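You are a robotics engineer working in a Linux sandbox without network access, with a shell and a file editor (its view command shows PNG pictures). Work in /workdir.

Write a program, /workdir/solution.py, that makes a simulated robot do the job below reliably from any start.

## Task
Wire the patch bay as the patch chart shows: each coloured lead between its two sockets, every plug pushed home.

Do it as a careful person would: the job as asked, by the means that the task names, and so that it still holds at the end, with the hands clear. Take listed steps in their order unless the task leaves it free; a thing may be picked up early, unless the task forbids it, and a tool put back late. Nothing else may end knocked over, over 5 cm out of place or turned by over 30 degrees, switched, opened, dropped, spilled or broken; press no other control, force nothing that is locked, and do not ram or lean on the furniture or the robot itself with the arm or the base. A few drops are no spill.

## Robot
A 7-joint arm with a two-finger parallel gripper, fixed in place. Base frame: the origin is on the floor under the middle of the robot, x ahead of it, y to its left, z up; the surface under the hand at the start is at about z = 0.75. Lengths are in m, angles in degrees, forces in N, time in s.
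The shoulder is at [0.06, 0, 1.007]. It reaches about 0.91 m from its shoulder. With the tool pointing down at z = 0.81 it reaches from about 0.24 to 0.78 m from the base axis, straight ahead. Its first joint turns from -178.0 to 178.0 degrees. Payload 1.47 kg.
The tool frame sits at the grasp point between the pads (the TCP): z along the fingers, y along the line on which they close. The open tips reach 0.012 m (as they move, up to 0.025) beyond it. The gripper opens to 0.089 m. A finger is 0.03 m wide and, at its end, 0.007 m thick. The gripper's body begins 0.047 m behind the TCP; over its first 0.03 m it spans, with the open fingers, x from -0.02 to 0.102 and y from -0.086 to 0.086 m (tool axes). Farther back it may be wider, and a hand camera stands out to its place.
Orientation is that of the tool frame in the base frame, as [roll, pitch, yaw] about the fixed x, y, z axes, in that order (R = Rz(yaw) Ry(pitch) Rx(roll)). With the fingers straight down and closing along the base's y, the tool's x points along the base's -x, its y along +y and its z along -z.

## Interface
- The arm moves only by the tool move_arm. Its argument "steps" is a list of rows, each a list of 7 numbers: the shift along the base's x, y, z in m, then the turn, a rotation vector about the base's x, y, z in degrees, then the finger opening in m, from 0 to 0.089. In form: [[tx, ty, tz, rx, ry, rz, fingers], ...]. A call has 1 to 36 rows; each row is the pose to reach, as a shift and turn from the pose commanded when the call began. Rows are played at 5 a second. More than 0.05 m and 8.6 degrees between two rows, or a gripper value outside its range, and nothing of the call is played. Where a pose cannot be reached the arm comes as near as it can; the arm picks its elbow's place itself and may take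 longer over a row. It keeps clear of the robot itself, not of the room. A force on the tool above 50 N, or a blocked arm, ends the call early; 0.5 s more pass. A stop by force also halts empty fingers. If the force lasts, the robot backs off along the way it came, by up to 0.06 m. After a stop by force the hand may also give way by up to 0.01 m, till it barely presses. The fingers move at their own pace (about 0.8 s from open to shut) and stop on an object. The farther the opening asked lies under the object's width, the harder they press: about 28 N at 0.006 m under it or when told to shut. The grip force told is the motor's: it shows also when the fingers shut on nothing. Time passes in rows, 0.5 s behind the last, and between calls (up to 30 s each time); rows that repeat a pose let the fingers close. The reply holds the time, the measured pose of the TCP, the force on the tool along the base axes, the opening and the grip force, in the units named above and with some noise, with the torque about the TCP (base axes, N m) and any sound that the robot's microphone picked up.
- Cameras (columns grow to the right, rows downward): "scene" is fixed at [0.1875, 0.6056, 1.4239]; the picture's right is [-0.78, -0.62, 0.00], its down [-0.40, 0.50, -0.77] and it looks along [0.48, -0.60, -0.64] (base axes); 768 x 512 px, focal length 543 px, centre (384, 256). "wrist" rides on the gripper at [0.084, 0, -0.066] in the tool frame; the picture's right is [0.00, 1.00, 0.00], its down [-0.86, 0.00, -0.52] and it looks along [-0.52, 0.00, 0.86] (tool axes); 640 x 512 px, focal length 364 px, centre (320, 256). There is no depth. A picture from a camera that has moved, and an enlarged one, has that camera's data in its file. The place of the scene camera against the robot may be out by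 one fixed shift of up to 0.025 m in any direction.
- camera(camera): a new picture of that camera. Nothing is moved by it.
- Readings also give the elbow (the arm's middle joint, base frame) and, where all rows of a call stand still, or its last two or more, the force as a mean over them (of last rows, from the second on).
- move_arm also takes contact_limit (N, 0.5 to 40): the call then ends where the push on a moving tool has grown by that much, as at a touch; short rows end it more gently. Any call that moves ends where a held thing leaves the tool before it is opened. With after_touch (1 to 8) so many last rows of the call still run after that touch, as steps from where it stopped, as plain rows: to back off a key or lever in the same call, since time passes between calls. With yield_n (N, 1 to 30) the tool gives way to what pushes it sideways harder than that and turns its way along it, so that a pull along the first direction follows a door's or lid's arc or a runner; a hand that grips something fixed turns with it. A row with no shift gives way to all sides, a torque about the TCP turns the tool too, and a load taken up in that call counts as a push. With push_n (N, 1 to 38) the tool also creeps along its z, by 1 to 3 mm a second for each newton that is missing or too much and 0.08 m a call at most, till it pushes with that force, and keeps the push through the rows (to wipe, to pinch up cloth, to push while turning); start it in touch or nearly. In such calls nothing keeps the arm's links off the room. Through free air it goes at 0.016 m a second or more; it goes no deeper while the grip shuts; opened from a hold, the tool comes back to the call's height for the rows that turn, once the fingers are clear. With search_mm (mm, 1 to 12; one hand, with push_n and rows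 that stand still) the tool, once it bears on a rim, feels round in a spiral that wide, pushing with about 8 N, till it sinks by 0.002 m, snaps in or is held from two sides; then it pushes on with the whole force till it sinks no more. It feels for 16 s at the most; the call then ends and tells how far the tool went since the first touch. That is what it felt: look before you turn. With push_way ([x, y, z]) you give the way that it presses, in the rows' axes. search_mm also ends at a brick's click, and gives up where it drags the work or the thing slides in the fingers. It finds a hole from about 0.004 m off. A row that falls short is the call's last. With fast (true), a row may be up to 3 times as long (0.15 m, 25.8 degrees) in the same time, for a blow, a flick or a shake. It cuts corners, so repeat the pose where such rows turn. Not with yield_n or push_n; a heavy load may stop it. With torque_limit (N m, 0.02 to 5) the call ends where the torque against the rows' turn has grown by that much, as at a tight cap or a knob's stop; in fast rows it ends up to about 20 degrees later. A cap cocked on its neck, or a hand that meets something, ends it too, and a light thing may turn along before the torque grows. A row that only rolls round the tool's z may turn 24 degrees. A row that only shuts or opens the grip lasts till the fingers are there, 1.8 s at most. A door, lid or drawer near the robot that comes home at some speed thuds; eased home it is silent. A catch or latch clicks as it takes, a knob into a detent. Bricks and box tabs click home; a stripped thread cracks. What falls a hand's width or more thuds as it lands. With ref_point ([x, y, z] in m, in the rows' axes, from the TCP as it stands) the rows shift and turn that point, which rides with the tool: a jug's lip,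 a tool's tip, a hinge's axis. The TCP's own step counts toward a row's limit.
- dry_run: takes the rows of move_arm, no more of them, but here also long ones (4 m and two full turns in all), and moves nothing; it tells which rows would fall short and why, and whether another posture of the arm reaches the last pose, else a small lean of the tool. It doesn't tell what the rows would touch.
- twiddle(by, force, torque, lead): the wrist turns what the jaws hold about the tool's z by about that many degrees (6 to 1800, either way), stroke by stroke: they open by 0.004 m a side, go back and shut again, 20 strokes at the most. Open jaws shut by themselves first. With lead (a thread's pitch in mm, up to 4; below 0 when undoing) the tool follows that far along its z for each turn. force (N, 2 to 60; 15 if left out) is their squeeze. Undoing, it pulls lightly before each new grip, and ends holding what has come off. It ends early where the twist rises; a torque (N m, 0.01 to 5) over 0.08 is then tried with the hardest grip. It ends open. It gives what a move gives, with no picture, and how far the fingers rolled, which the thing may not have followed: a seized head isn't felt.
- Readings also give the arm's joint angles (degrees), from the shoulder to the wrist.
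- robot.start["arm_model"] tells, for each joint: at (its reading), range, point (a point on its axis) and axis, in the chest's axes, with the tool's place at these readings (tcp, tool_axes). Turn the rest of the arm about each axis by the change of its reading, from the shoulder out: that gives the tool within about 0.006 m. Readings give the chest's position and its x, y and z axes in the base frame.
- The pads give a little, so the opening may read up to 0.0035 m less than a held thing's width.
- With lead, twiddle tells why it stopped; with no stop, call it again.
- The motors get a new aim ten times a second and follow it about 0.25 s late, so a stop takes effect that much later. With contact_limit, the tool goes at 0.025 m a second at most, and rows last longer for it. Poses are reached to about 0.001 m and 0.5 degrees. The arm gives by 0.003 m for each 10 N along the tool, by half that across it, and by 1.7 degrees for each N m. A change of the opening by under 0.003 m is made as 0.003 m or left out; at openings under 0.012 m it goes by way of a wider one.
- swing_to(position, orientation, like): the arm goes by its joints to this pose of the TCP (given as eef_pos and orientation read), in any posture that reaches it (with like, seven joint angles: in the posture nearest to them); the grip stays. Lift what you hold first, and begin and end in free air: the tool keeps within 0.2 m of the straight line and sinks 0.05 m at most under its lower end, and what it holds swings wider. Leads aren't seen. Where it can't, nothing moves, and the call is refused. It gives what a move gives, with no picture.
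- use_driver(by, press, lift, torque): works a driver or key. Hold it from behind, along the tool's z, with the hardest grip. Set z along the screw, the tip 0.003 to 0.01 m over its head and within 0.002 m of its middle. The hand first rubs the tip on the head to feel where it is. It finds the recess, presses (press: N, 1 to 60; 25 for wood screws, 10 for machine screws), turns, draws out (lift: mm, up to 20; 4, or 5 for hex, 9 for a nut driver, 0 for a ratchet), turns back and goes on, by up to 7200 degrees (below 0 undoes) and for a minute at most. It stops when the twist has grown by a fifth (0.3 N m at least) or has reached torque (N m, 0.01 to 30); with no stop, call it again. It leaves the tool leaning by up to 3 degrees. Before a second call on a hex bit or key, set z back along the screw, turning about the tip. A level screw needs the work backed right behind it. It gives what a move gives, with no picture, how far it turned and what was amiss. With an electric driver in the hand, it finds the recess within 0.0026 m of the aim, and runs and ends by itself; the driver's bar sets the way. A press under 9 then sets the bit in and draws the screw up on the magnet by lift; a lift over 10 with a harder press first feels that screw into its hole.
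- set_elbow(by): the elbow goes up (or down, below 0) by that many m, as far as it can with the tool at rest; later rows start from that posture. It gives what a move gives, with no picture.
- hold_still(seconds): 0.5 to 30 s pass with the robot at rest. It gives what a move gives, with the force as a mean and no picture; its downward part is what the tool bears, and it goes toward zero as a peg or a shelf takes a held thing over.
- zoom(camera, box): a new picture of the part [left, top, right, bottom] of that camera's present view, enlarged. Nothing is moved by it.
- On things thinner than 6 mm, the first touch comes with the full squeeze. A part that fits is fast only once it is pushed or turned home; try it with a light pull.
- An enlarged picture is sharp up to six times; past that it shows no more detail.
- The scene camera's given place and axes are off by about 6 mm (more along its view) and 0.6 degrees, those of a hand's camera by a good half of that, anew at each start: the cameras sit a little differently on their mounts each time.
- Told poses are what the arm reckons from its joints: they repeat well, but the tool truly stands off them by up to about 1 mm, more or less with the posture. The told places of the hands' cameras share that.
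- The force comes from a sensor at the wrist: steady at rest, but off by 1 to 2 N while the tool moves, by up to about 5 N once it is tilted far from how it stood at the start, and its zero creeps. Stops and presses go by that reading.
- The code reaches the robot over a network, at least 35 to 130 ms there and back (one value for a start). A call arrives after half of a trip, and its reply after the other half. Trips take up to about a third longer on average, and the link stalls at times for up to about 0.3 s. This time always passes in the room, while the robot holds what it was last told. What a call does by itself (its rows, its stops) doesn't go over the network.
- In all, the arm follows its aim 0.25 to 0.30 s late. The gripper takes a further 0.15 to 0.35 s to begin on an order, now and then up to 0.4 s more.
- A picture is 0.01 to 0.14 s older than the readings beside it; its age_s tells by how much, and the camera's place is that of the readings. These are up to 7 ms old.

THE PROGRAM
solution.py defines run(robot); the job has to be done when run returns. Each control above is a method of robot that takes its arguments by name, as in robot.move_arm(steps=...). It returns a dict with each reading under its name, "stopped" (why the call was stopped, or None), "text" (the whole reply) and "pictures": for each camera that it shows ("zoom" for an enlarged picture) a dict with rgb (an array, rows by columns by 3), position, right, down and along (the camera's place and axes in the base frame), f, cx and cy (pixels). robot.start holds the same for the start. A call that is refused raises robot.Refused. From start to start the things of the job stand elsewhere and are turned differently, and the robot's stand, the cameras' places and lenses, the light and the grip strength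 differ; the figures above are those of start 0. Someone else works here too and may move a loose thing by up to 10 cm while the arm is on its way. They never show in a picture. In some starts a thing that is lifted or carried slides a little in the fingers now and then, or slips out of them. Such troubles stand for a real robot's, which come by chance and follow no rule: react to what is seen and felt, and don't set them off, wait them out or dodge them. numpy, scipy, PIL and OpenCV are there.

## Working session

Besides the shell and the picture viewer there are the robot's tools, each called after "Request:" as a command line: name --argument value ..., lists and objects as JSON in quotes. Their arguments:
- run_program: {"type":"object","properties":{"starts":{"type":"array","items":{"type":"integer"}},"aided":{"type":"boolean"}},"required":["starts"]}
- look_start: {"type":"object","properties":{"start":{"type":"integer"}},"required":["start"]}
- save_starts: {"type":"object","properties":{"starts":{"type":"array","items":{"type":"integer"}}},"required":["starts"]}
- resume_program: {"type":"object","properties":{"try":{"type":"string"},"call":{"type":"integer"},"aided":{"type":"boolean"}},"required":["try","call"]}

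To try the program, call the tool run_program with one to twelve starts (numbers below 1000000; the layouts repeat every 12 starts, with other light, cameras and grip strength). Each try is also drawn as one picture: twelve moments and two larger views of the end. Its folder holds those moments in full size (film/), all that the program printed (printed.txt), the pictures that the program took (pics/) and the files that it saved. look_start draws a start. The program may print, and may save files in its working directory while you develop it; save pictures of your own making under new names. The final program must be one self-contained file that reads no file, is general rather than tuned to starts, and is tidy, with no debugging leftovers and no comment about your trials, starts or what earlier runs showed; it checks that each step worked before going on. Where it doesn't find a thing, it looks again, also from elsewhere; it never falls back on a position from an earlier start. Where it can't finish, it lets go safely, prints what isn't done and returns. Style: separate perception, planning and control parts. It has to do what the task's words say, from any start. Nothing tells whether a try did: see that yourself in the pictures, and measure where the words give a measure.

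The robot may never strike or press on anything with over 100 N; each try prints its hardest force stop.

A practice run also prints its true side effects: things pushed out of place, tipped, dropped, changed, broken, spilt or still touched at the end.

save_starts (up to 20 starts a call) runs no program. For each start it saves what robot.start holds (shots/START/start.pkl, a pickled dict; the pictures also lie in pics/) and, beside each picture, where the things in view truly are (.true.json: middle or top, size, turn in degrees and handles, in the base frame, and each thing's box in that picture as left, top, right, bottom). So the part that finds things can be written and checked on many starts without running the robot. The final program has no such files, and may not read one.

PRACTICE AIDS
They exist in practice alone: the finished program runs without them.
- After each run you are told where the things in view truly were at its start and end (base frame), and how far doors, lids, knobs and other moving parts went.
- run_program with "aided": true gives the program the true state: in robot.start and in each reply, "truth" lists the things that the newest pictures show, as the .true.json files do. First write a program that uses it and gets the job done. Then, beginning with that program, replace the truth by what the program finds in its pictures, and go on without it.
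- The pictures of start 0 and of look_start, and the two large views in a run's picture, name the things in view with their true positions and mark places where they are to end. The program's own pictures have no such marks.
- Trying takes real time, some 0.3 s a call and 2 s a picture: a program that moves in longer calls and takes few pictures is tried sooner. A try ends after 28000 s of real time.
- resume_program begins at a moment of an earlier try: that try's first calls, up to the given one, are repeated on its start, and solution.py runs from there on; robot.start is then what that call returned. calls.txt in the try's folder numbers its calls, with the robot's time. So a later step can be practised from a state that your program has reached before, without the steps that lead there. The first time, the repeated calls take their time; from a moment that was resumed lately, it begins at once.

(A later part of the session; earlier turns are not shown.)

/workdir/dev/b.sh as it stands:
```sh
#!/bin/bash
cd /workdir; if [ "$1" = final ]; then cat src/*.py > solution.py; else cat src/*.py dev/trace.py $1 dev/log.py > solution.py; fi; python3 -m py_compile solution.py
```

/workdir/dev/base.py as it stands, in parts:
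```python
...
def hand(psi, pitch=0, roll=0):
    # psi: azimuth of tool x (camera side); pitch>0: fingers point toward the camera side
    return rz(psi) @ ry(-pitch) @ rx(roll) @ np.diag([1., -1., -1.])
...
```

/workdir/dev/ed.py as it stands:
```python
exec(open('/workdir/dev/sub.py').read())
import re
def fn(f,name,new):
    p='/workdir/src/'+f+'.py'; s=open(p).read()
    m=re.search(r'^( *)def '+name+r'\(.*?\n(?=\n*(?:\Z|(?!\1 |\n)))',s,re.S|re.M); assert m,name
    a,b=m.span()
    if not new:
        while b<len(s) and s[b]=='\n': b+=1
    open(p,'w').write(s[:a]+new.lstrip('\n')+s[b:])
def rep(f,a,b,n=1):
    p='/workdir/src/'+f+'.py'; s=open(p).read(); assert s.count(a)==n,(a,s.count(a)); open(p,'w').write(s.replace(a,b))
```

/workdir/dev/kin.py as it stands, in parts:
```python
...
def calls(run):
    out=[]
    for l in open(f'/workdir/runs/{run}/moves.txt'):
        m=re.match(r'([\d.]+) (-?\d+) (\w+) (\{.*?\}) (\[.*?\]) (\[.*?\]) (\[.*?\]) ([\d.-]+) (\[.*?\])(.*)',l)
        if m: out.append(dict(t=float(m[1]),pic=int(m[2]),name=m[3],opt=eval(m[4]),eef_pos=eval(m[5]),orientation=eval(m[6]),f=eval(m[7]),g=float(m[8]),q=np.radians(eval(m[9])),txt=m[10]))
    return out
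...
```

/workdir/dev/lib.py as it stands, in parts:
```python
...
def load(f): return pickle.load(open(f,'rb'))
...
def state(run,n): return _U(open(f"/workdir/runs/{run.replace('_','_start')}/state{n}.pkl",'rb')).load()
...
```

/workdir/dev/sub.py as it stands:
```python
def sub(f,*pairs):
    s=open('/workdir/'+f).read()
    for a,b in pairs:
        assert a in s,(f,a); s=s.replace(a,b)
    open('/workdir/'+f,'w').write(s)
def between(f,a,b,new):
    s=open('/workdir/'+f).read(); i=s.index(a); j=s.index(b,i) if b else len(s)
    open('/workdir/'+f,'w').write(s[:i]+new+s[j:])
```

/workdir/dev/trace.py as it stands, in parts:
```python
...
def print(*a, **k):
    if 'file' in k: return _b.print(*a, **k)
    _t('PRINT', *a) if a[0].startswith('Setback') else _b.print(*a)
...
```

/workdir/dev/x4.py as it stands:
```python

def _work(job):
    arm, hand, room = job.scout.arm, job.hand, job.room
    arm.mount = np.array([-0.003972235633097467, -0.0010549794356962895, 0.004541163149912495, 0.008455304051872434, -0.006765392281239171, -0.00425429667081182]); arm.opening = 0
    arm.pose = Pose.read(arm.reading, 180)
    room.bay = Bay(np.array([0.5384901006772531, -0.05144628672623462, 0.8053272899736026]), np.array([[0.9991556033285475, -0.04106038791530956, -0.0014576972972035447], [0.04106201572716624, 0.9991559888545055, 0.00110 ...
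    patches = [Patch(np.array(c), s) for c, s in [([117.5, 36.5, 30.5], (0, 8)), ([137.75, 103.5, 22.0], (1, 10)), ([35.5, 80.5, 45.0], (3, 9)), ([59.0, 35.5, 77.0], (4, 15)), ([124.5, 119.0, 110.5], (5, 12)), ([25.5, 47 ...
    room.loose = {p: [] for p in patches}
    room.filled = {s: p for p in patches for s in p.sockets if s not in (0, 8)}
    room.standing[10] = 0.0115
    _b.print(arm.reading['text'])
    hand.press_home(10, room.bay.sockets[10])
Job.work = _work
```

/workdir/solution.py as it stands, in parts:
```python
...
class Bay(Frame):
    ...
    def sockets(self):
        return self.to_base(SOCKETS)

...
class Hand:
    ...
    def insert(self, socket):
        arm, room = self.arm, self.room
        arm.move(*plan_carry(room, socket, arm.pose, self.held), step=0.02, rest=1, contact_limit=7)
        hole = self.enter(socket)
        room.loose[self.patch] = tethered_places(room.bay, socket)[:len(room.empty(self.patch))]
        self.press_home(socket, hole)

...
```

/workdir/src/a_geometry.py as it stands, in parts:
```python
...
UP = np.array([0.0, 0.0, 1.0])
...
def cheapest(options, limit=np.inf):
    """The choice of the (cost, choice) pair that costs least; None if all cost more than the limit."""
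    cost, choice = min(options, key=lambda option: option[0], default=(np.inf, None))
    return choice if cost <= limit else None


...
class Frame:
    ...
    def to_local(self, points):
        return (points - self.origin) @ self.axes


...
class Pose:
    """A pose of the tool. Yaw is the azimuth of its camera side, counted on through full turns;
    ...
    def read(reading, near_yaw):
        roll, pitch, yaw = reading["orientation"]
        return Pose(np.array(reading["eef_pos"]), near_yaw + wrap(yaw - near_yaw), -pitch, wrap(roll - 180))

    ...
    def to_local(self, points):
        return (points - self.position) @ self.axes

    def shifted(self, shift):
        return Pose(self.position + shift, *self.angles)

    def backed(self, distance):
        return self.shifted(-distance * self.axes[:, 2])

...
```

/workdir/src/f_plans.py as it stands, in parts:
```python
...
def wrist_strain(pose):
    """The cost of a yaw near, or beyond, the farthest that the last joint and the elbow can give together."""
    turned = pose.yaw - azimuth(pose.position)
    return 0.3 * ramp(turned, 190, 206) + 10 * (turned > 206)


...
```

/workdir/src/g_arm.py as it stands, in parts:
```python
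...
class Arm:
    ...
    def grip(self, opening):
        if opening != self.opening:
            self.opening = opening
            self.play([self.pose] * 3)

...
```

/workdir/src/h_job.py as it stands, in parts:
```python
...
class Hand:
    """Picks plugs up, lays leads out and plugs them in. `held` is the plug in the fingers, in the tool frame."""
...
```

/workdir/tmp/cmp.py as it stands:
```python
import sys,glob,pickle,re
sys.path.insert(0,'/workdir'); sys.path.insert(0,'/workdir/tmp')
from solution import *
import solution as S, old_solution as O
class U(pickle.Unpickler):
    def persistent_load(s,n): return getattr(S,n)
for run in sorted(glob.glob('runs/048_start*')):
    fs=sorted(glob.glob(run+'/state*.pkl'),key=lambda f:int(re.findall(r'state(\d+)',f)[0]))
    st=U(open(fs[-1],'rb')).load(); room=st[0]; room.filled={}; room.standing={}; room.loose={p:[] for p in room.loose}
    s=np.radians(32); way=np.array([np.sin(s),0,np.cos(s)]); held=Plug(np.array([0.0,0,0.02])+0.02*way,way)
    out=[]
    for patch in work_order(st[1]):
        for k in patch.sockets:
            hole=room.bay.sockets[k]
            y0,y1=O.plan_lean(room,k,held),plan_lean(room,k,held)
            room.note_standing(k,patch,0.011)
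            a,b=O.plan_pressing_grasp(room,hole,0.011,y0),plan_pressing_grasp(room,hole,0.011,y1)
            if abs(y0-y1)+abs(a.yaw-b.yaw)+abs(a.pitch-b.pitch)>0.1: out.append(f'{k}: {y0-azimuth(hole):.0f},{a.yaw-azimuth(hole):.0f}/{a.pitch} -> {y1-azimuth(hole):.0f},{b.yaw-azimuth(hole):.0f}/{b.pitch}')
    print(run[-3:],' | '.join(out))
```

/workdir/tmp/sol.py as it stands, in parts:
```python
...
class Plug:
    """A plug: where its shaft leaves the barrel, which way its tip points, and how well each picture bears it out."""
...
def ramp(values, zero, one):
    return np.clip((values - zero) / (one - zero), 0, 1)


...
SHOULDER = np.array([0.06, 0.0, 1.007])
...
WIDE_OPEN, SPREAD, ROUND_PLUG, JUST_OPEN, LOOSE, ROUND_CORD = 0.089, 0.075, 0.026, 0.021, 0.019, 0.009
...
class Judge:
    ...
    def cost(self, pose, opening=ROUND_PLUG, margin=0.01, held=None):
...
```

```bash
cd /workdir && python3 - <<'E'
exec(open('/workdir/dev/ed.py').read())
fn('e_room','overreach','''
def extension(pose):
    """How far the wrist is from the shoulder in this pose."""
    offset = pose.to_local(SHOULDER) + [0, 0, 0.247]
    return np.hypot(np.hypot(*offset[:2]) - 0.076, offset[2])


def overreach(pose):
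    """By how much the pose lies outside the arm's comfortable range."""
    wrist = extension(pose)
    return max(wrist - 0.635, 0.19 - wrist, 0.0)
''')
fn('f_plans','plan_pressing_grasp','''
def plan_pressing_grasp(room, hole, height, yaw):
    """A grasp on a standing plug whose axis runs through the tool's centre, so that pushing does not tilt it.

    A tightly folded arm is avoided, because it pushes unsteadily."""
    judge, options = room.judge(Plug(hole, -UP).middle), []
    for turned, pitch in itertools.product((0, 5, 10, 15, -15, -30, 30, -60, 60, 90), (-35, -25, -15)):
        home = Pose(hole + 0.035 * UP, yaw + turned, pitch)
        strain = wrist_strain(home) + 50 * overreach(home.backed(0.08)) + 0.6 * ramp(extension(home), 0.27, 0.23)
        awkward = abs(turned) / 100 + abs(pitch + 35) / 60
        options.append((judge.cost(home, JUST_OPEN, 0.005) + strain + awkward, home.shifted(height * UP)))
    return cheapest(options)
''')
E
dev/b.sh final; python3 tmp/cmp.py; (cat dev/x4.py; echo "SURELY_HOME = -1") > dev/x5.py; dev/b.sh dev/x5.py
```

```text
120 15: 115,130/-25.0 -> 115,120/-25.0 | 1: 81,66/-35.0 -> 81,81/-35.0 | 10: 178,178/-35.0 -> 178,183/-35.0
121 15: 125,140/-25.0 -> 125,130/-25.0 | 10: 186,186/-35.0 -> 186,191/-35.0
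122 15: 125,140/-25.0 -> 125,130/-25.0 | 10: 186,186/-35.0 -> 186,191/-35.0
123 15: 111,126/-25.0 -> 111,116/-25.0 | 10: 173,173/-35.0 -> 173,178/-35.0
124 15: 117,132/-25.0 -> 117,122/-25.0 | 10: 179,179/-35.0 -> 179,184/-35.0
125 15: 126,141/-25.0 -> 126,131/-25.0 | 10: 187,187/-35.0 -> 187,192/-35.0
126 15: 122,137/-25.0 -> 122,127/-25.0 | 10: 186,186/-35.0 -> 186,191/-35.0
127 15: 112,127/-25.0 -> 112,117/-25.0 | 10: 172,172/-35.0 -> 172,177/-35.0
128 15: 127,142/-25.0 -> 127,132/-25.0 | 10: 188,188/-35.0 -> 188,193/-35.0
129 15: 135,150/-25.0 -> 135,140/-25.0 | 10: 199,199/-35.0 -> 199,204/-35.0
130 15: 117,132/-25.0 -> 117,122/-25.0 | 10: 179,179/-35.0 -> 179,184/-35.0
131 15: 113,128/-25.0 -> 113,118/-25.0 | 10: 176,176/-35.0 -> 176,181/-35.0
```

Request:
resume_program --try "053_start200" --call 533

```text
start 200: the program ran to its end; ended at 1614 s after 13 calls; force stops 2, the hardest at 70 N; side effects: none; picture: runs/056_start200/film.png
truly, at the start (base frame, m): green patch lead middle [0.61, 0.433, 0.753]; green plug middle [0.491, 0.407, 0.757], turned -67.0 degrees; green plug middle [0.509, 0.365, 0.757], turned -67.0 degrees; white patch lead middle [0.579, 0.26, 0.753]; white plug middle [0.458, 0.28, 0.757], turned -88.0 degrees; white plug middle [0.46, 0.234, 0.757], turned -88.0 degrees; red patch lead middle [0.697, 0.204, 0.753]; red plug middle [0.575, 0.199, 0.757], turned -77.0 degrees; red plug middle [0.585, 0.154, 0.757], turned -77.0 degrees; blue patch lead middle [0.644, -0.244, 0.753]; blue plug middle [0.523, -0.255, 0.757], turned -74.0 degrees; blue plug middle [0.536, -0.299, 0.757], turned -74.0 degrees; yellow patch lead middle [0.694, -0.349, 0.753]; yellow plug middle [0.572, -0.346, 0.757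], turned -81.0 degrees; yellow plug middle [0.579, -0.391, 0.757], turned -81.0 degrees; purple patch lead middle [0.702, -0.422, 0.753]
truly, at the end (base frame, m): green patch lead middle [0.511, -0.048, 0.895]; green plug middle [0.565, -0.032, 0.813], turned -170.0 degrees; green plug middle [0.494, 0.034, 0.813], turned -101.0 degrees; white patch lead middle [0.537, -0.149, 0.884]; white plug middle [0.571, -0.104, 0.813], turned -173.0 degrees; white plug middle [0.502, -0.074, 0.813], turned -136.0 degrees; red patch lead middle [0.697, 0.204, 0.753]; red plug middle [0.575, 0.199, 0.757], turned -77.0 degrees; red plug middle [0.585, 0.154, 0.757], turned -77.0 degrees; blue patch lead middle [0.533, -0.185, 0.878]; blue plug middle [0.573, -0.14, 0.813], turned -178.0 degrees; blue plug middle [0.505, -0.109, 0.813], turned -102.0 degrees; yellow patch lead middle [0.538, -0.003, 0.93]; yellow plug middle [0.56, 0.039, 0.813], turned -173.0 degrees; yellow plug middle [0.497, -0.002, 0.819], turned -62.0 degrees; purple patch lead middle [0.55, -0.135, 0.927]
1.55 times; it has an f, cx and cy of its own
9 home 0 setbacks
```

```bash
cd /workdir; cut -c1-300 runs/056_start200/moves.txt; python3 - <<'E'
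import re
r=195
L=[l.split() for l in open(f'/workdir/runs/053_start{r}/calls.txt')]
out=[];p=0;k=-1
for l in L:
    t=float(l[1])
    if l[3] in('camera','zoom'): k+=1; out.append(f'[{l[3][0]}{k}@{l[0]}]')
    else: out.append(f"{t-p:.1f}" + ('S' if l[3]=='swing_to' else '' if l[3]=='move_arm' else l[3]))
    p=t
s=' '.join(out)
for m in re.finditer(r'\[c\d+@\d+\] \[z\d+@\d+\] [^c]*',s): print(r,m.group(0)[:200])
E
```

```text
1585.1 -1 move_arm {'steps': 3} [0.4855, -0.0021, 0.8406] [-179.8, 31.7, -172.3] [-0.7, -0.4, 0.0] 0.0205 [57.5, -4.8, -68.8, 160.0, -34.7, -10.1, -164.2] ['mean force: [-1.02, -0.61, 0.66]']
1587.7 -1 move_arm {'steps': 9, 'contact_limit': 7} [0.5035, 0.0013, 0.8514] [179.9, 34.9, -167.5] [-1.0, -0.7, -0.2] 0.0205 [84.6, -7.7, -99.0, 156.2, -45.9, -12.0, -161.4] 
1589.0 -1 move_arm {'steps': 3} [0.5036, 0.0012, 0.8515] [179.9, 34.9, -167.5] [-1.2, -0.9, 0.0] 0.0205 [84.5, -7.8, -98.9, 156.2, -45.9, -12.0, -161.5] ['mean force: [-0.95, -0.91, -0.19]']
1590.6 -1 move_arm {'steps': 3} [0.5039, 0.0007, 0.8516] [-179.8, 35.0, -167.4] [-0.4, -2.7, -0.3] 0.0137 [84.6, -7.5, -98.9, 156.2, -45.9, -12.1, -161.4] ['mean force: [-0.64, -2.1, -0.17]']
1594.5 -1 move_arm {'steps': 14, 'push_n': 22.81, 'push_way': [0, 0, -1], 'yield_n': 1} [0.5024, -0.0004, 0.8341] [180.0, 34.4, -167.3] [0.4, -2.6, 0.1] 0.0133 [114.1, -7.0, -128.0, 156.8, -40.4, -15.6, -166.2] ['mean force: [-3.02, -1.21, 14.48]', 'heard: snap', 'stops so far: 1, the hardest at 68 
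1596.8 -1 move_arm {'steps': 8, 'push_n': 1.0, 'push_way': [0, 0, -1], 'yield_n': 1} [0.5021, -0.0003, 0.8377] [179.8, 35.1, -167.4] [-2.6, -1.2, 3.9] 0.0133 [112.1, -6.6, -126.6, 156.9, -42.5, -16.2, -164.4] ['mean force: [-1.0, -0.41, 2.43]', 'stops so far: 1, the hardest at 68 N']
None 0 zoom {'camera': 'wrist', 'box': [220, 180, 420, 510]} None None None None None ['1.55 times; it has an f, cx and cy of its own']
--    held 2 [-0.9 -0.7 -5.9] 0.3 s35
-- HEIGHT 10 3.0
1599.4 0 move_arm {'steps': 14, 'push_n': 22.81, 'push_way': [0, 0, -1], 'yield_n': 1} [0.5, -0.0006, 0.8342] [-180.0, 34.7, -167.4] [-2.4, -1.4, 3.6] 0.0133 [113.8, -6.7, -127.8, 157.5, -39.6, -16.4, -166.9] ['mean force: [-4.72, -0.07, 17.1]', 'stops so far: 2, the hardest at 70 N', 'stopped in ro
1601.7 0 move_arm {'steps': 8, 'push_n': 1.0, 'push_way': [0, 0, -1], 'yield_n': 1} [0.4991, -0.0011, 0.8399] [179.7, 35.4, -167.5] [4.6, 0.0, -3.7] 0.0133 [108.5, -6.1, -124.1, 157.2, -45.7, -16.7, -161.9] ['mean force: [-0.45, -0.52, 1.92]', 'stops so far: 2, the hardest at 70 N']
None 1 zoom {'camera': 'wrist', 'box': [220, 180, 420, 510]} None None None None None ['1.55 times; it has an f, cx and cy of its own']
--    held 2 [0.3 0.1 0.1] 0.0 s35
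-- HEIGHT 10 4.9
1604.4 1 move_arm {'steps': 3} [0.4991, -0.0011, 0.8399] [179.7, 35.4, -167.5] [-1.1, -0.7, -0.2] 0.0213 [108.7, -6.1, -124.2, 157.2, -45.4, -16.7, -162.2] ['mean force: [-0.97, -0.7, -0.34]', 'stops so far: 2, the hardest at 70 N']
1606.5 1 move_arm {'steps': 4, 'contact_limit': 7} [0.4785, -0.0064, 0.8671] [179.6, 34.9, -167.7] [-1.2, -0.6, -0.6] 0.0213 [83.3, 4.3, -106.2, 149.1, -94.2, -23.2, -113.4] ['stops so far: 2, the hardest at 70 N']
1613.8 1 move_arm {'steps': 17, 'contact_limit': 7} [0.3851, -0.0271, 1.002] [179.6, 34.9, -167.7] [-0.8, -0.4, 0.1] 0.0213 [92.3, 41.9, -140.2, 146.2, -115.7, -67.6, -91.8] ['stops so far: 2, the hardest at 70 N']
-- END 9 home 0 setbacks 1613.8
195 [c23@93] [z24@94] 2.1 3.7 [z25@97] 1.5 2.6 1.3 1.6 3.5 2.3 [z26@104] 1.5 2.1 7.3 3.5 3.3 2.0 [
195 [c32@138] [z33@139] 2.0 4.2 [z34@142] 1.8 2.7 1.3 1.7 3.5 2.3 [z35@149] 1.7 2.1 7.4 1.7 2.9 2.1 [
195 [c44@195] [z45@196] 2.2 17.4 6.1 1.7 [z46@201] 2.7 [
195 [c49@208] [z50@209] 2.2 17.8 6.1 1.8 [z51@214] 1.7 3.3 1.3 1.7 1.7 2.1 4.0 14.3 3.6 0.9 1.5 2.2 [
195 [c73@311] [z74@312] 2.0 5.0 [z75@315] 1.7 2.9 1.2 1.7 3.5 2.3 [z76@322] 1.7 2.1 7.3 4.3 2.5 2.7 2.1 [
195 [c83@363] [z84@364] 2.0 6.5 [z85@367] 1.7 2.6 1.3 1.6 3.5 2.3 [z86@374] 1.7 2.1 7.3 6.9 3.8 2.6 2.3 [
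195 [c95@421] [z96@422] 2.1 5.4 [z97@425] 1.7 2.7 1.3 1.7 3.4 2.3 [z98@432] 1.8 2.1 7.3 4.4 2.4 2.8 2.1 [
195 [c104@467] [z105@468] 2.1 5.3 [z106@471] 1.8 2.5 1.2 1.7 3.5 2.3 [z107@478] 1.8 2.0 7.3 1.5 5.0 4.8S 2.1 2.5 [
195 [c116@527] [z117@528] 2.0 3.7 [z118@531] 1.7 2.6 1.3 1.9 3.5 2.3 [z119@538] 1.7 2.1 7.4 3.5 3.2 2.3 [
195 [c125@572] [z126@573] 2.3 4.9 [z127@576] 1.7 2.2 1.3 1.6 3.5 2.4 [z128@583] 1.7 2.1 7.3 1.5 3.5 0.9 7.7 2.1 2.1 [
195 [c137@634] [z138@635] 2.1 4.2 [z139@638] 1.7 2.8 1.3 1.7 3.4 2.3 [z140@645] 1.7 2.0 7.2 4.9 3.3 1.9 2.1 [
195 [c147@685] [z148@686] 2.8 3.7 [z149@689] 1.8 2.2 1.2 1.9 3.5 2.3 [z150@696] 1.5 2.1 7.3 1.3 5.4 4.3S 2.1 2.3 [
195 [c159@744] [z160@745] 2.0 4.6 [z161@748] 1.7 2.6 1.3 1.7 3.5 2.3 [z162@755] 1.7 2.1 7.3 4.6 3.3 2.0 2.1 [
195 [c168@791] [z169@792] 2.1 4.5 [z170@795] 1.5 2.4 1.3 1.6 3.5 2.3 [z171@802] 1.7 2.1 7.3 3.4 1.3 2.5 1.5 2.1 [
```

```bash
cd /workdir && dev/b.sh final && cat > tmp/c10.py <<'E'
import sys,glob,pickle,re
sys.path.insert(0,'/workdir')
from solution import *
import solution as S
class U(pickle.Unpickler):
    def persistent_load(s,n): return getattr(S,n)
for run in sorted(glob.glob('runs/048_start*')):
    fs=sorted(glob.glob(run+'/state*.pkl'),key=lambda f:int(re.findall(r'state(\d+)',f)[0]))
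    st=U(open(fs[-1],'rb')).load(); room=st[0]; room.standing={}; room.loose={p:[] for p in room.loose}
    room.filled={s:p for p in st[1] for s in p.sockets if s not in (0,8)}
    hole=room.bay.sockets[10]; judge=room.judge(Plug(hole,-UP).middle)
    print(int(run[-3:])%12,hole.round(3),[[round(float(extension(Pose(room.bay.sockets[k]+0.035*UP,room.bay.yaw+185,p))),3) for p in (-35,-30,-25)] for k in (10,15)])
    if run[-3:]=='128':
        for pitch in (-35,-30,-25,-20,-15):
            print('   ',pitch,' '.join(f"{y}:{judge.cost(Pose(hole+0.035*UP,room.bay.yaw+y,pitch),JUST_OPEN,0.005):.2f}" for y in range(160,210,5)))
E
python3 tmp/c10.py
```

```text
0 [0.597 0.004 0.805] [[0.333, 0.348, 0.365], [0.347, 0.361, 0.377]]
1 [0.537 0.012 0.805] [[0.274, 0.288, 0.305], [0.324, 0.337, 0.352]]
2 [0.515 0.098 0.805] [[0.262, 0.277, 0.294], [0.31, 0.324, 0.339]]
3 [0.563 0.003 0.803] [[0.301, 0.315, 0.332], [0.297, 0.311, 0.328]]
4 [0.553 0.007 0.805] [[0.289, 0.304, 0.321], [0.309, 0.323, 0.339]]
5 [0.517 0.01  0.804] [[0.255, 0.269, 0.286], [0.311, 0.324, 0.339]]
6 [ 0.604 -0.008  0.805] [[0.341, 0.356, 0.373], [0.385, 0.399, 0.414]]
7 [0.519 0.103 0.804] [[0.268, 0.283, 0.299], [0.259, 0.273, 0.289]]
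8 [ 0.504 -0.001  0.805] [[0.241, 0.256, 0.273], [0.302, 0.315, 0.33]]
    -35 160:3.35 165:3.81 170:3.78 175:3.92 180:3.42 185:1.80 190:0.86 195:1.49 200:2.51 205:3.22
    -30 160:3.30 165:4.02 170:4.47 175:4.07 180:4.15 185:3.10 190:1.51 195:1.60 200:2.12 205:4.03
    -25 160:3.11 165:3.75 170:4.24 175:4.52 180:4.24 185:3.99 190:2.66 195:1.65 200:2.51 205:3.71
    -20 160:3.31 165:3.62 170:3.80 175:4.14 180:4.55 185:4.11 190:3.51 195:2.14 200:2.15 205:3.85
    -15 160:3.23 165:3.97 170:4.39 175:3.70 180:4.53 185:4.35 190:3.70 195:2.82 200:2.42 205:1.91
9 [ 0.571 -0.114  0.805] [[0.329, 0.342, 0.358], [0.422, 0.434, 0.447]]
10 [0.538 0.097 0.805] [[0.284, 0.299, 0.315], [0.301, 0.315, 0.331]]
11 [0.621 0.066 0.804] [[0.362, 0.376, 0.393], [0.365, 0.38, 0.396]]
```

```bash
cd /workdir && (cat dev/x4.py; cat <<'E'
SURELY_HOME = -1
_gs = Hand.grasp_standing
def _g(hand, *a):
    arm = hand.arm
    arm.grip(JUST_OPEN)
    arm.reading = arm.robot.set_elbow(by=-0.05)
    _b.print(arm.reading['text'])
    return _gs(hand, *a)
Hand.grasp_standing = _g
E
) > dev/x5.py; dev/b.sh dev/x5.py
```

```text
(no output)
```

Request:
resume_program --try "053_start200" --call 533

```text
start 200: the program ran to its end; ended at 1614 s after 14 calls; force stops 1, the hardest at 53 N; side effects: none; picture: runs/057_start200/film.png
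truly, at the start (base frame, m): green patch lead middle [0.61, 0.433, 0.753]; green plug middle [0.491, 0.407, 0.757], turned -67.0 degrees; green plug middle [0.509, 0.365, 0.757], turned -67.0 degrees; white patch lead middle [0.579, 0.26, 0.753]; white plug middle [0.458, 0.28, 0.757], turned -88.0 degrees; white plug middle [0.46, 0.234, 0.757], turned -88.0 degrees; red patch lead middle [0.697, 0.204, 0.753]; red plug middle [0.575, 0.199, 0.757], turned -77.0 degrees; red plug middle [0.585, 0.154, 0.757], turned -77.0 degrees; blue patch lead middle [0.644, -0.244, 0.753]; blue plug middle [0.523, -0.255, 0.757], turned -74.0 degrees; blue plug middle [0.536, -0.299, 0.757], turned -74.0 degrees; yellow patch lead middle [0.694, -0.349, 0.753]; yellow plug middle [0.572, -0.346, 0.757], turned -81.0 degrees; yellow plug middle [0.579, -0.391, 0.757], turned -81.0 degrees; purple patch lead middle [0.702, -0.422, 0.753]
truly, at the end (base frame, m): green patch lead middle [0.512, -0.048, 0.894]; green plug middle [0.566, -0.033, 0.813], turned -170.0 degrees; green plug middle [0.496, 0.035, 0.813], turned -101.0 degrees; white patch lead middle [0.537, -0.149, 0.884]; white plug middle [0.571, -0.104, 0.813], turned -173.0 degrees; white plug middle [0.503, -0.073, 0.813], turned -136.0 degrees; red patch lead middle [0.697, 0.204, 0.753]; red plug middle [0.575, 0.199, 0.757], turned -77.0 degrees; red plug middle [0.585, 0.154, 0.757], turned -77.0 degrees; blue patch lead middle [0.533, -0.185, 0.878]; blue plug middle [0.574, -0.14, 0.813], turned -178.0 degrees; blue plug middle [0.505, -0.109, 0.813], turned -102.0 degrees; yellow patch lead middle [0.536, -0.003, 0.928]; yellow plug middle [0.561, 0.039, 0.813], turned -173.0 degrees; yellow plug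 middle [0.498, -0.001, 0.813], turned -62.0 degrees; purple patch lead middle [0.55, -0.135, 0.927]
1.55 times; it has an f, cx and cy of its own
time_s: 1586.1
eef_pos: [0.4854, -0.0021, 0.8405]
orientation: [-179.8, 31.7, -172.3]
contact_force: [-0.8, -0.5, 0.4]
moment: [0.09, -0.07, 0.02]
grip_width: 0.0205
grasp_force: 0.1
joint angles: [57.5, -4.8, -68.8, 160.0, -34.7, -10.1, -164.2]
elbow: [0.0981, -0.0309, 1.3013]
out of reach, approached as far as the arm can: row 1
chest position: [0.0002, 0.0002, 1.007]
chest axes: [[1.0, 0.0, 0.0], [0.0, 1.0, 0.0], [0.0, 0.0, 1.0]]
10 home 0 setbacks
```

```bash
cd /workdir; cut -c1-300 runs/057_start200/moves.txt
```

```text
1585.1 -1 move_arm {'steps': 3} [0.4855, -0.0021, 0.8406] [-179.8, 31.7, -172.3] [-1.0, -0.4, 0.1] 0.0205 [57.5, -4.8, -68.8, 160.0, -34.7, -10.1, -164.2] ['mean force: [-1.0, -0.6, 0.62]']
1586.1 -1 set_elbow {'by': -0.05} [0.4854, -0.0021, 0.8405] [-179.8, 31.7, -172.3] [-0.8, -0.5, 0.4] 0.0205 [57.5, -4.8, -68.8, 160.0, -34.7, -10.1, -164.2] ['out of reach, approached as far as the arm can: row 1']
1588.7 -1 move_arm {'steps': 9, 'contact_limit': 7} [0.5039, 0.001, 0.8514] [179.7, 35.2, -167.5] [-1.2, -0.2, 0.1] 0.0205 [84.5, -8.3, -98.7, 156.5, -43.5, -12.2, -164.0] 
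1590.0 -1 move_arm {'steps': 3} [0.5039, 0.0008, 0.8514] [179.7, 35.2, -167.5] [-1.0, -0.8, 0.0] 0.0205 [84.5, -8.2, -98.6, 156.5, -43.5, -12.2, -163.9] ['mean force: [-1.18, -0.77, -0.11]']
1591.6 -1 move_arm {'steps': 3} [0.5044, 0.0003, 0.8515] [179.8, 35.2, -167.5] [-0.7, -2.1, -0.1] 0.0137 [84.5, -8.0, -98.7, 156.6, -43.4, -12.4, -163.9] ['mean force: [-0.88, -1.55, 0.0]']
1595.1 -1 move_arm {'steps': 14, 'push_n': 22.89, 'push_way': [0, 0, -1], 'yield_n': 1} [0.5052, 0.0001, 0.8341] [179.8, 36.1, -167.5] [-13.3, -1.0, 41.1] 0.0137 [120.4, -7.8, -133.3, 157.8, -33.7, -18.6, -172.0] ['mean force: [-3.41, -1.07, 17.94]', 'heard: snap']
1597.4 -1 move_arm {'steps': 8, 'push_n': 1.0, 'push_way': [0, 0, -1], 'yield_n': 1} [0.5002, -0.0005, 0.8357] [180.0, 35.3, -167.3] [-7.0, 0.0, 8.5] 0.0137 [115.3, -6.5, -129.6, 157.7, -40.3, -17.3, -166.5] ['mean force: [-2.21, -1.09, 5.75]']
None 0 zoom {'camera': 'wrist', 'box': [220, 180, 420, 510]} None None None None None ['1.55 times; it has an f, cx and cy of its own']
--    held 2 [-1.4 -1.1 -5.4] 0.3 s35
-- HEIGHT 10 0.9
1599.8 0 move_arm {'steps': 14, 'push_n': 22.89, 'push_way': [0, 0, -1], 'yield_n': 1} [0.4999, -0.0004, 0.8342] [-179.8, 35.8, -167.1] [-6.8, -3.5, 9.4] 0.0137 [119.8, -6.5, -133.6, 158.3, -37.3, -18.6, -169.2] ['mean force: [-5.78, -0.14, 19.94]', 'stops so far: 1, the hardest at 53 N', 'stopped i
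1602.1 0 move_arm {'steps': 8, 'push_n': 1.0, 'push_way': [0, 0, -1], 'yield_n': 1} [0.5001, -0.0004, 0.8344] [-179.9, 35.5, -167.0] [-7.7, -0.3, 8.7] 0.0137 [118.3, -6.6, -132.4, 157.9, -39.0, -18.0, -167.9] ['mean force: [-1.57, -0.37, 2.83]', 'stops so far: 1, the hardest at 53 N']
None 1 zoom {'camera': 'wrist', 'box': [220, 180, 420, 510]} None None None None None ['1.55 times; it has an f, cx and cy of its own']
--    held 2 [-0.1  0.  -0.4] 0.0 s35
-- HEIGHT 10 -0.0
1604.4 1 move_arm {'steps': 3} [0.5, -0.0004, 0.8344] [-179.8, 35.6, -167.0] [-0.7, -0.4, 0.1] 0.0213 [118.3, -6.5, -132.5, 158.0, -38.9, -18.2, -168.0] ['mean force: [-0.98, -0.74, -0.15]', 'stops so far: 1, the hardest at 53 N']
1606.5 1 move_arm {'steps': 4, 'contact_limit': 7} [0.4816, -0.006, 0.8634] [-180.0, 36.3, -167.2] [-1.2, -0.4, -0.2] 0.0213 [103.3, 1.7, -125.8, 153.1, -81.5, -21.4, -128.1] ['stops so far: 1, the hardest at 53 N']
1613.8 1 move_arm {'steps': 17, 'contact_limit': 7} [0.3879, -0.0268, 0.9971] [-180.0, 36.3, -167.2] [-0.9, -0.5, -0.1] 0.0213 [100.3, 37.6, -144.8, 147.2, -117.4, -61.3, -90.9] ['stops so far: 1, the hardest at 53 N']
-- END 10 home 0 setbacks 1613.8
```

```bash
cd /workdir && python3 - <<'E'
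exec(open('/workdir/dev/ed.py').read())
rep('f_plans','0.6 * ramp(extension(home), 0.27, 0.23)','3 * ramp(extension(home), 0.275, 0.245)')
E
dev/b.sh final; python3 tmp/cmp.py | sed 's/15: [^|]*|//'; (cat dev/x4.py; echo "SURELY_HOME = -1") > dev/x5.py; dev/b.sh dev/x5.py
```

```text
120  1: 81,66/-35.0 -> 81,81/-35.0 | 10: 178,178/-35.0 -> 178,183/-35.0
121  10: 186,186/-35.0 -> 186,191/-35.0
122  10: 186,186/-35.0 -> 186,191/-35.0
123  10: 173,173/-35.0 -> 173,178/-35.0
124  10: 179,179/-35.0 -> 179,184/-35.0
125  10: 187,187/-35.0 -> 187,197/-25.0
126  10: 186,186/-35.0 -> 186,191/-35.0
127  10: 172,172/-35.0 -> 172,202/-15.0
128  10: 188,188/-35.0 -> 188,198/-25.0
129  10: 199,199/-35.0 -> 199,204/-35.0
130  10: 179,179/-35.0 -> 179,184/-35.0
131  10: 176,176/-35.0 -> 176,181/-35.0
```

Request:
resume_program --try "053_start200" --call 533

```text
start 200: the program ran to its end; ended at 1614 s after 13 calls; force stops 0; side effects: none; picture: runs/058_start200/film.png
truly, at the start (base frame, m): green patch lead middle [0.61, 0.433, 0.753]; green plug middle [0.491, 0.407, 0.757], turned -67.0 degrees; green plug middle [0.509, 0.365, 0.757], turned -67.0 degrees; white patch lead middle [0.579, 0.26, 0.753]; white plug middle [0.458, 0.28, 0.757], turned -88.0 degrees; white plug middle [0.46, 0.234, 0.757], turned -88.0 degrees; red patch lead middle [0.697, 0.204, 0.753]; red plug middle [0.575, 0.199, 0.757], turned -77.0 degrees; red plug middle [0.585, 0.154, 0.757], turned -77.0 degrees; blue patch lead middle [0.644, -0.244, 0.753]; blue plug middle [0.523, -0.255, 0.757], turned -74.0 degrees; blue plug middle [0.536, -0.299, 0.757], turned -74.0 degrees; yellow patch lead middle [0.694, -0.349, 0.753]; yellow plug middle [0.572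, -0.346, 0.757], turned -81.0 degrees; yellow plug middle [0.579, -0.391, 0.757], turned -81.0 degrees; purple patch lead middle [0.702, -0.422, 0.753]
truly, at the end (base frame, m): green patch lead middle [0.519, -0.044, 0.901]; green plug middle [0.572, -0.033, 0.813], turned -172.0 degrees; green plug middle [0.503, 0.036, 0.813], turned -103.0 degrees; white patch lead middle [0.539, -0.149, 0.884]; white plug middle [0.575, -0.105, 0.813], turned -175.0 degrees; white plug middle [0.507, -0.072, 0.813], turned -138.0 degrees; red patch lead middle [0.697, 0.204, 0.753]; red plug middle [0.575, 0.199, 0.757], turned -77.0 degrees; red plug middle [0.585, 0.154, 0.757], turned -77.0 degrees; blue patch lead middle [0.534, -0.185, 0.878]; blue plug middle [0.576, -0.141, 0.813], turned -180.0 degrees; blue plug middle [0.509, -0.108, 0.813], turned -103.0 degrees; yellow patch lead middle [0.541, -0.003, 0.928]; yellow plug middle [0.569, 0.039, 0.813], turned -175.0 degrees; yellow plug middle [0.504, 0.0, 0.813], turned -60.0 degrees; purple patch lead middle [0.553, -0.135, 0.927]
1.55 times; it has an f, cx and cy of its own
10 home 0 setbacks
```

```bash
cd /workdir; cut -c1-300 runs/058_start200/moves.txt
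```

```text
1585.1 -1 move_arm {'steps': 3} [0.4855, -0.0021, 0.8406] [-179.8, 31.7, -172.3] [-1.0, -0.4, 0.1] 0.0205 [57.5, -4.8, -68.8, 160.0, -34.7, -10.1, -164.2] ['mean force: [-1.0, -0.6, 0.62]']
1587.7 -1 move_arm {'steps': 9, 'contact_limit': 7} [0.5039, 0.0012, 0.8517] [179.9, 25.0, -162.5] [-1.3, -0.4, 0.1] 0.0205 [79.0, -23.9, -89.4, 149.0, -50.4, 14.0, -165.1] 
1589.0 -1 move_arm {'steps': 3} [0.5038, 0.0013, 0.8516] [179.9, 24.9, -162.5] [-1.6, -0.4, 0.4] 0.0205 [78.9, -23.9, -89.3, 149.0, -50.3, 14.0, -165.1] ['mean force: [-1.37, -0.55, 0.17]']
1590.8 -1 move_arm {'steps': 3} [0.504, 0.0007, 0.8518] [-179.9, 25.0, -162.4] [-0.5, -2.6, 0.9] 0.0137 [78.8, -23.6, -89.2, 149.0, -50.4, 13.8, -165.0] ['mean force: [-0.98, -1.66, 0.54]']
1594.3 -1 move_arm {'steps': 14, 'push_n': 23.17, 'push_way': [0, 0, -1], 'yield_n': 1} [0.5046, -0.0005, 0.8405] [179.3, 25.3, -162.3] [-0.6, -0.2, 21.9] 0.0137 [83.8, -23.4, -95.6, 148.9, -51.2, 11.2, -165.5] ['mean force: [-2.55, -1.15, 18.4]', 'heard: snap']
1596.6 -1 move_arm {'steps': 8, 'push_n': 1.17, 'push_way': [0, 0, -1], 'yield_n': 1} [0.5041, -0.0008, 0.8407] [179.2, 25.1, -162.6] [-1.0, 0.8, 0.2] 0.0137 [83.3, -23.5, -95.0, 149.0, -51.2, 11.5, -165.3] ['mean force: [1.72, -0.37, 3.28]']
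None 0 zoom {'camera': 'wrist', 'box': [220, 180, 420, 510]} None None None None None ['1.55 times; it has an f, cx and cy of its own']
--    held 2 [ 1.9 -0.7 -1.2] 0.5 s25
-- HEIGHT 10 0.7
1600.5 0 move_arm {'steps': 14, 'push_n': 23.17, 'push_way': [0, 0, -1], 'yield_n': 1} [0.5044, -0.0004, 0.8403] [179.6, 25.4, -162.5] [0.6, 0.3, 20.4] 0.0137 [83.9, -22.7, -95.6, 149.1, -51.7, 10.7, -164.6] ['mean force: [-3.05, 0.08, 21.41]']
1602.7 0 move_arm {'steps': 8, 'push_n': 1.17, 'push_way': [0, 0, -1], 'yield_n': 1} [0.5038, 0.0001, 0.8406] [179.9, 25.3, -162.4] [-1.1, -2.2, 3.7] 0.0137 [83.6, -22.3, -95.2, 149.2, -51.9, 10.6, -164.1] ['mean force: [1.73, -0.47, 3.16]']
None 1 zoom {'camera': 'wrist', 'box': [220, 180, 420, 510]} None None None None None ['1.55 times; it has an f, cx and cy of its own']
--    held 2 [ 0.2  0.  -0.4] 0.2 s26
-- HEIGHT 10 0.8
1604.6 1 move_arm {'steps': 3} [0.5036, 0.001, 0.8395] [-180.0, 25.3, -162.4] [-1.1, -0.4, 0.6] 0.0205 [83.9, -22.0, -95.5, 149.4, -52.0, 10.2, -163.9] ['mean force: [-0.89, -0.82, 1.0]']
1606.7 1 move_arm {'steps': 4, 'contact_limit': 7} [0.4893, -0.0039, 0.8709] [-180.0, 25.3, -162.4] [-0.7, -0.5, 0.0] 0.0205 [67.5, -30.4, -78.4, 151.0, -54.0, 20.3, -163.8] 
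1614.0 1 move_arm {'steps': 17, 'contact_limit': 7} [0.422, -0.0251, 1.0203] [-180.0, 25.4, -162.4] [-1.5, -0.3, 0.1] 0.0205 [49.2, -61.6, -45.3, 148.3, -43.6, 60.5, -169.0] 
-- END 10 home 0 setbacks 1614.0
```

```bash
cd /workdir && python3 - <<'E'
exec(open('/workdir/dev/ed.py').read())
rep('f_plans','abs(turned) / 100 + abs(pitch + 35) / 60','abs(turned) / 100 + ((pitch + 35) / 24) ** 2')
E
dev/b.sh final; python3 tmp/cmp.py; rm -rf old/src12; cp -r src old/src12; cat src/*.py | cmp - solution.py && echo final; grep -n "def push_in" -A32 solution.py
```

```text
120 15: 115,130/-25.0 -> 115,120/-25.0 | 1: 81,66/-35.0 -> 81,81/-35.0 | 10: 178,178/-35.0 -> 178,183/-35.0
121 15: 125,140/-25.0 -> 125,130/-25.0 | 10: 186,186/-35.0 -> 186,191/-35.0
122 15: 125,140/-25.0 -> 125,130/-25.0 | 10: 186,186/-35.0 -> 186,191/-35.0
123 15: 111,126/-25.0 -> 111,116/-25.0 | 10: 173,173/-35.0 -> 173,178/-35.0
124 15: 117,132/-25.0 -> 117,122/-25.0 | 10: 179,179/-35.0 -> 179,184/-35.0
125 15: 126,141/-25.0 -> 126,131/-25.0 | 10: 187,187/-35.0 -> 187,197/-25.0
126 15: 122,137/-25.0 -> 122,127/-25.0 | 10: 186,186/-35.0 -> 186,191/-35.0
127 15: 112,127/-25.0 -> 112,117/-25.0 | 10: 172,172/-35.0 -> 172,177/-35.0
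128 15: 127,142/-25.0 -> 127,132/-25.0 | 10: 188,188/-35.0 -> 188,198/-25.0
129 15: 135,150/-25.0 -> 135,140/-25.0 | 10: 199,199/-35.0 -> 199,204/-35.0
130 15: 117,132/-25.0 -> 117,122/-25.0 | 10: 179,179/-35.0 -> 179,184/-35.0
131 15: 113,128/-25.0 -> 113,118/-25.0 | 10: 176,176/-35.0 -> 176,181/-35.0
final
1716:    def push_in(self, socket, hole, force, zero):
1717-        """Push the grasped plug in, harder if it does not snap; then ease off and note how high it stands."""
1718-        arm = self.arm
1719-        for extra, rows in [(0, 14), (5, 8)]:
1720-            if arm.push_down(force + extra + zero, rows, yield_n=1) or socket in self.snapped:
1721-                self.snapped.add(socket)
1722-                break
1723-        arm.push_down(1 + zero, 8, yield_n=1)
1724-        self.room.standing[socket] = self.check_hold(in_socket=True).front[2] - hole[2]
1725-
1726-    def press_home(self, socket, hole):
1727-        """Push the standing plug in: by its barrel and, if the fingers slide on that, by its shoulder.
1728-
1729-        A plug that has snapped in but has been drawn back a little is pushed once more."""
1730-        standing = self.room.standing
1731-        for lift, force in [(0, PUSH_HOME_FORCE), (0.03, PUSH_HOME_FORCE + 7)]:
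1732-            zero = self.grasp_standing(socket, hole, lift)
1733-            self.push_in(socket, hole, force, zero)
1734-            if socket in self.snapped and standing[socket] > SURELY_HOME:
1735-                self.push_in(socket, hole, force, zero)
1736-            if standing[socket] < NEARLY_HOME:
1737-                break
1738-        if standing[socket] < (HOME_AFTER_SNAP if socket in self.snapped else SURELY_HOME):
1739-            del standing[socket]
1740-        else:
1741-            self.vain_presses[socket] += 1
1742-        self.let_go(JUST_OPEN, 0.2)
1743-
1744-    def is_stuck(self, socket):
1745-        """Whether more pressing is of no use. A plug that sinks nearly home without a snap has a cord under it."""
1746-        pinching = socket not in self.snapped and self.room.standing[socket] < NEARLY_HOME
1747-        return self.vain_presses[socket] >= (1 if pinching else 2)
1748-
```

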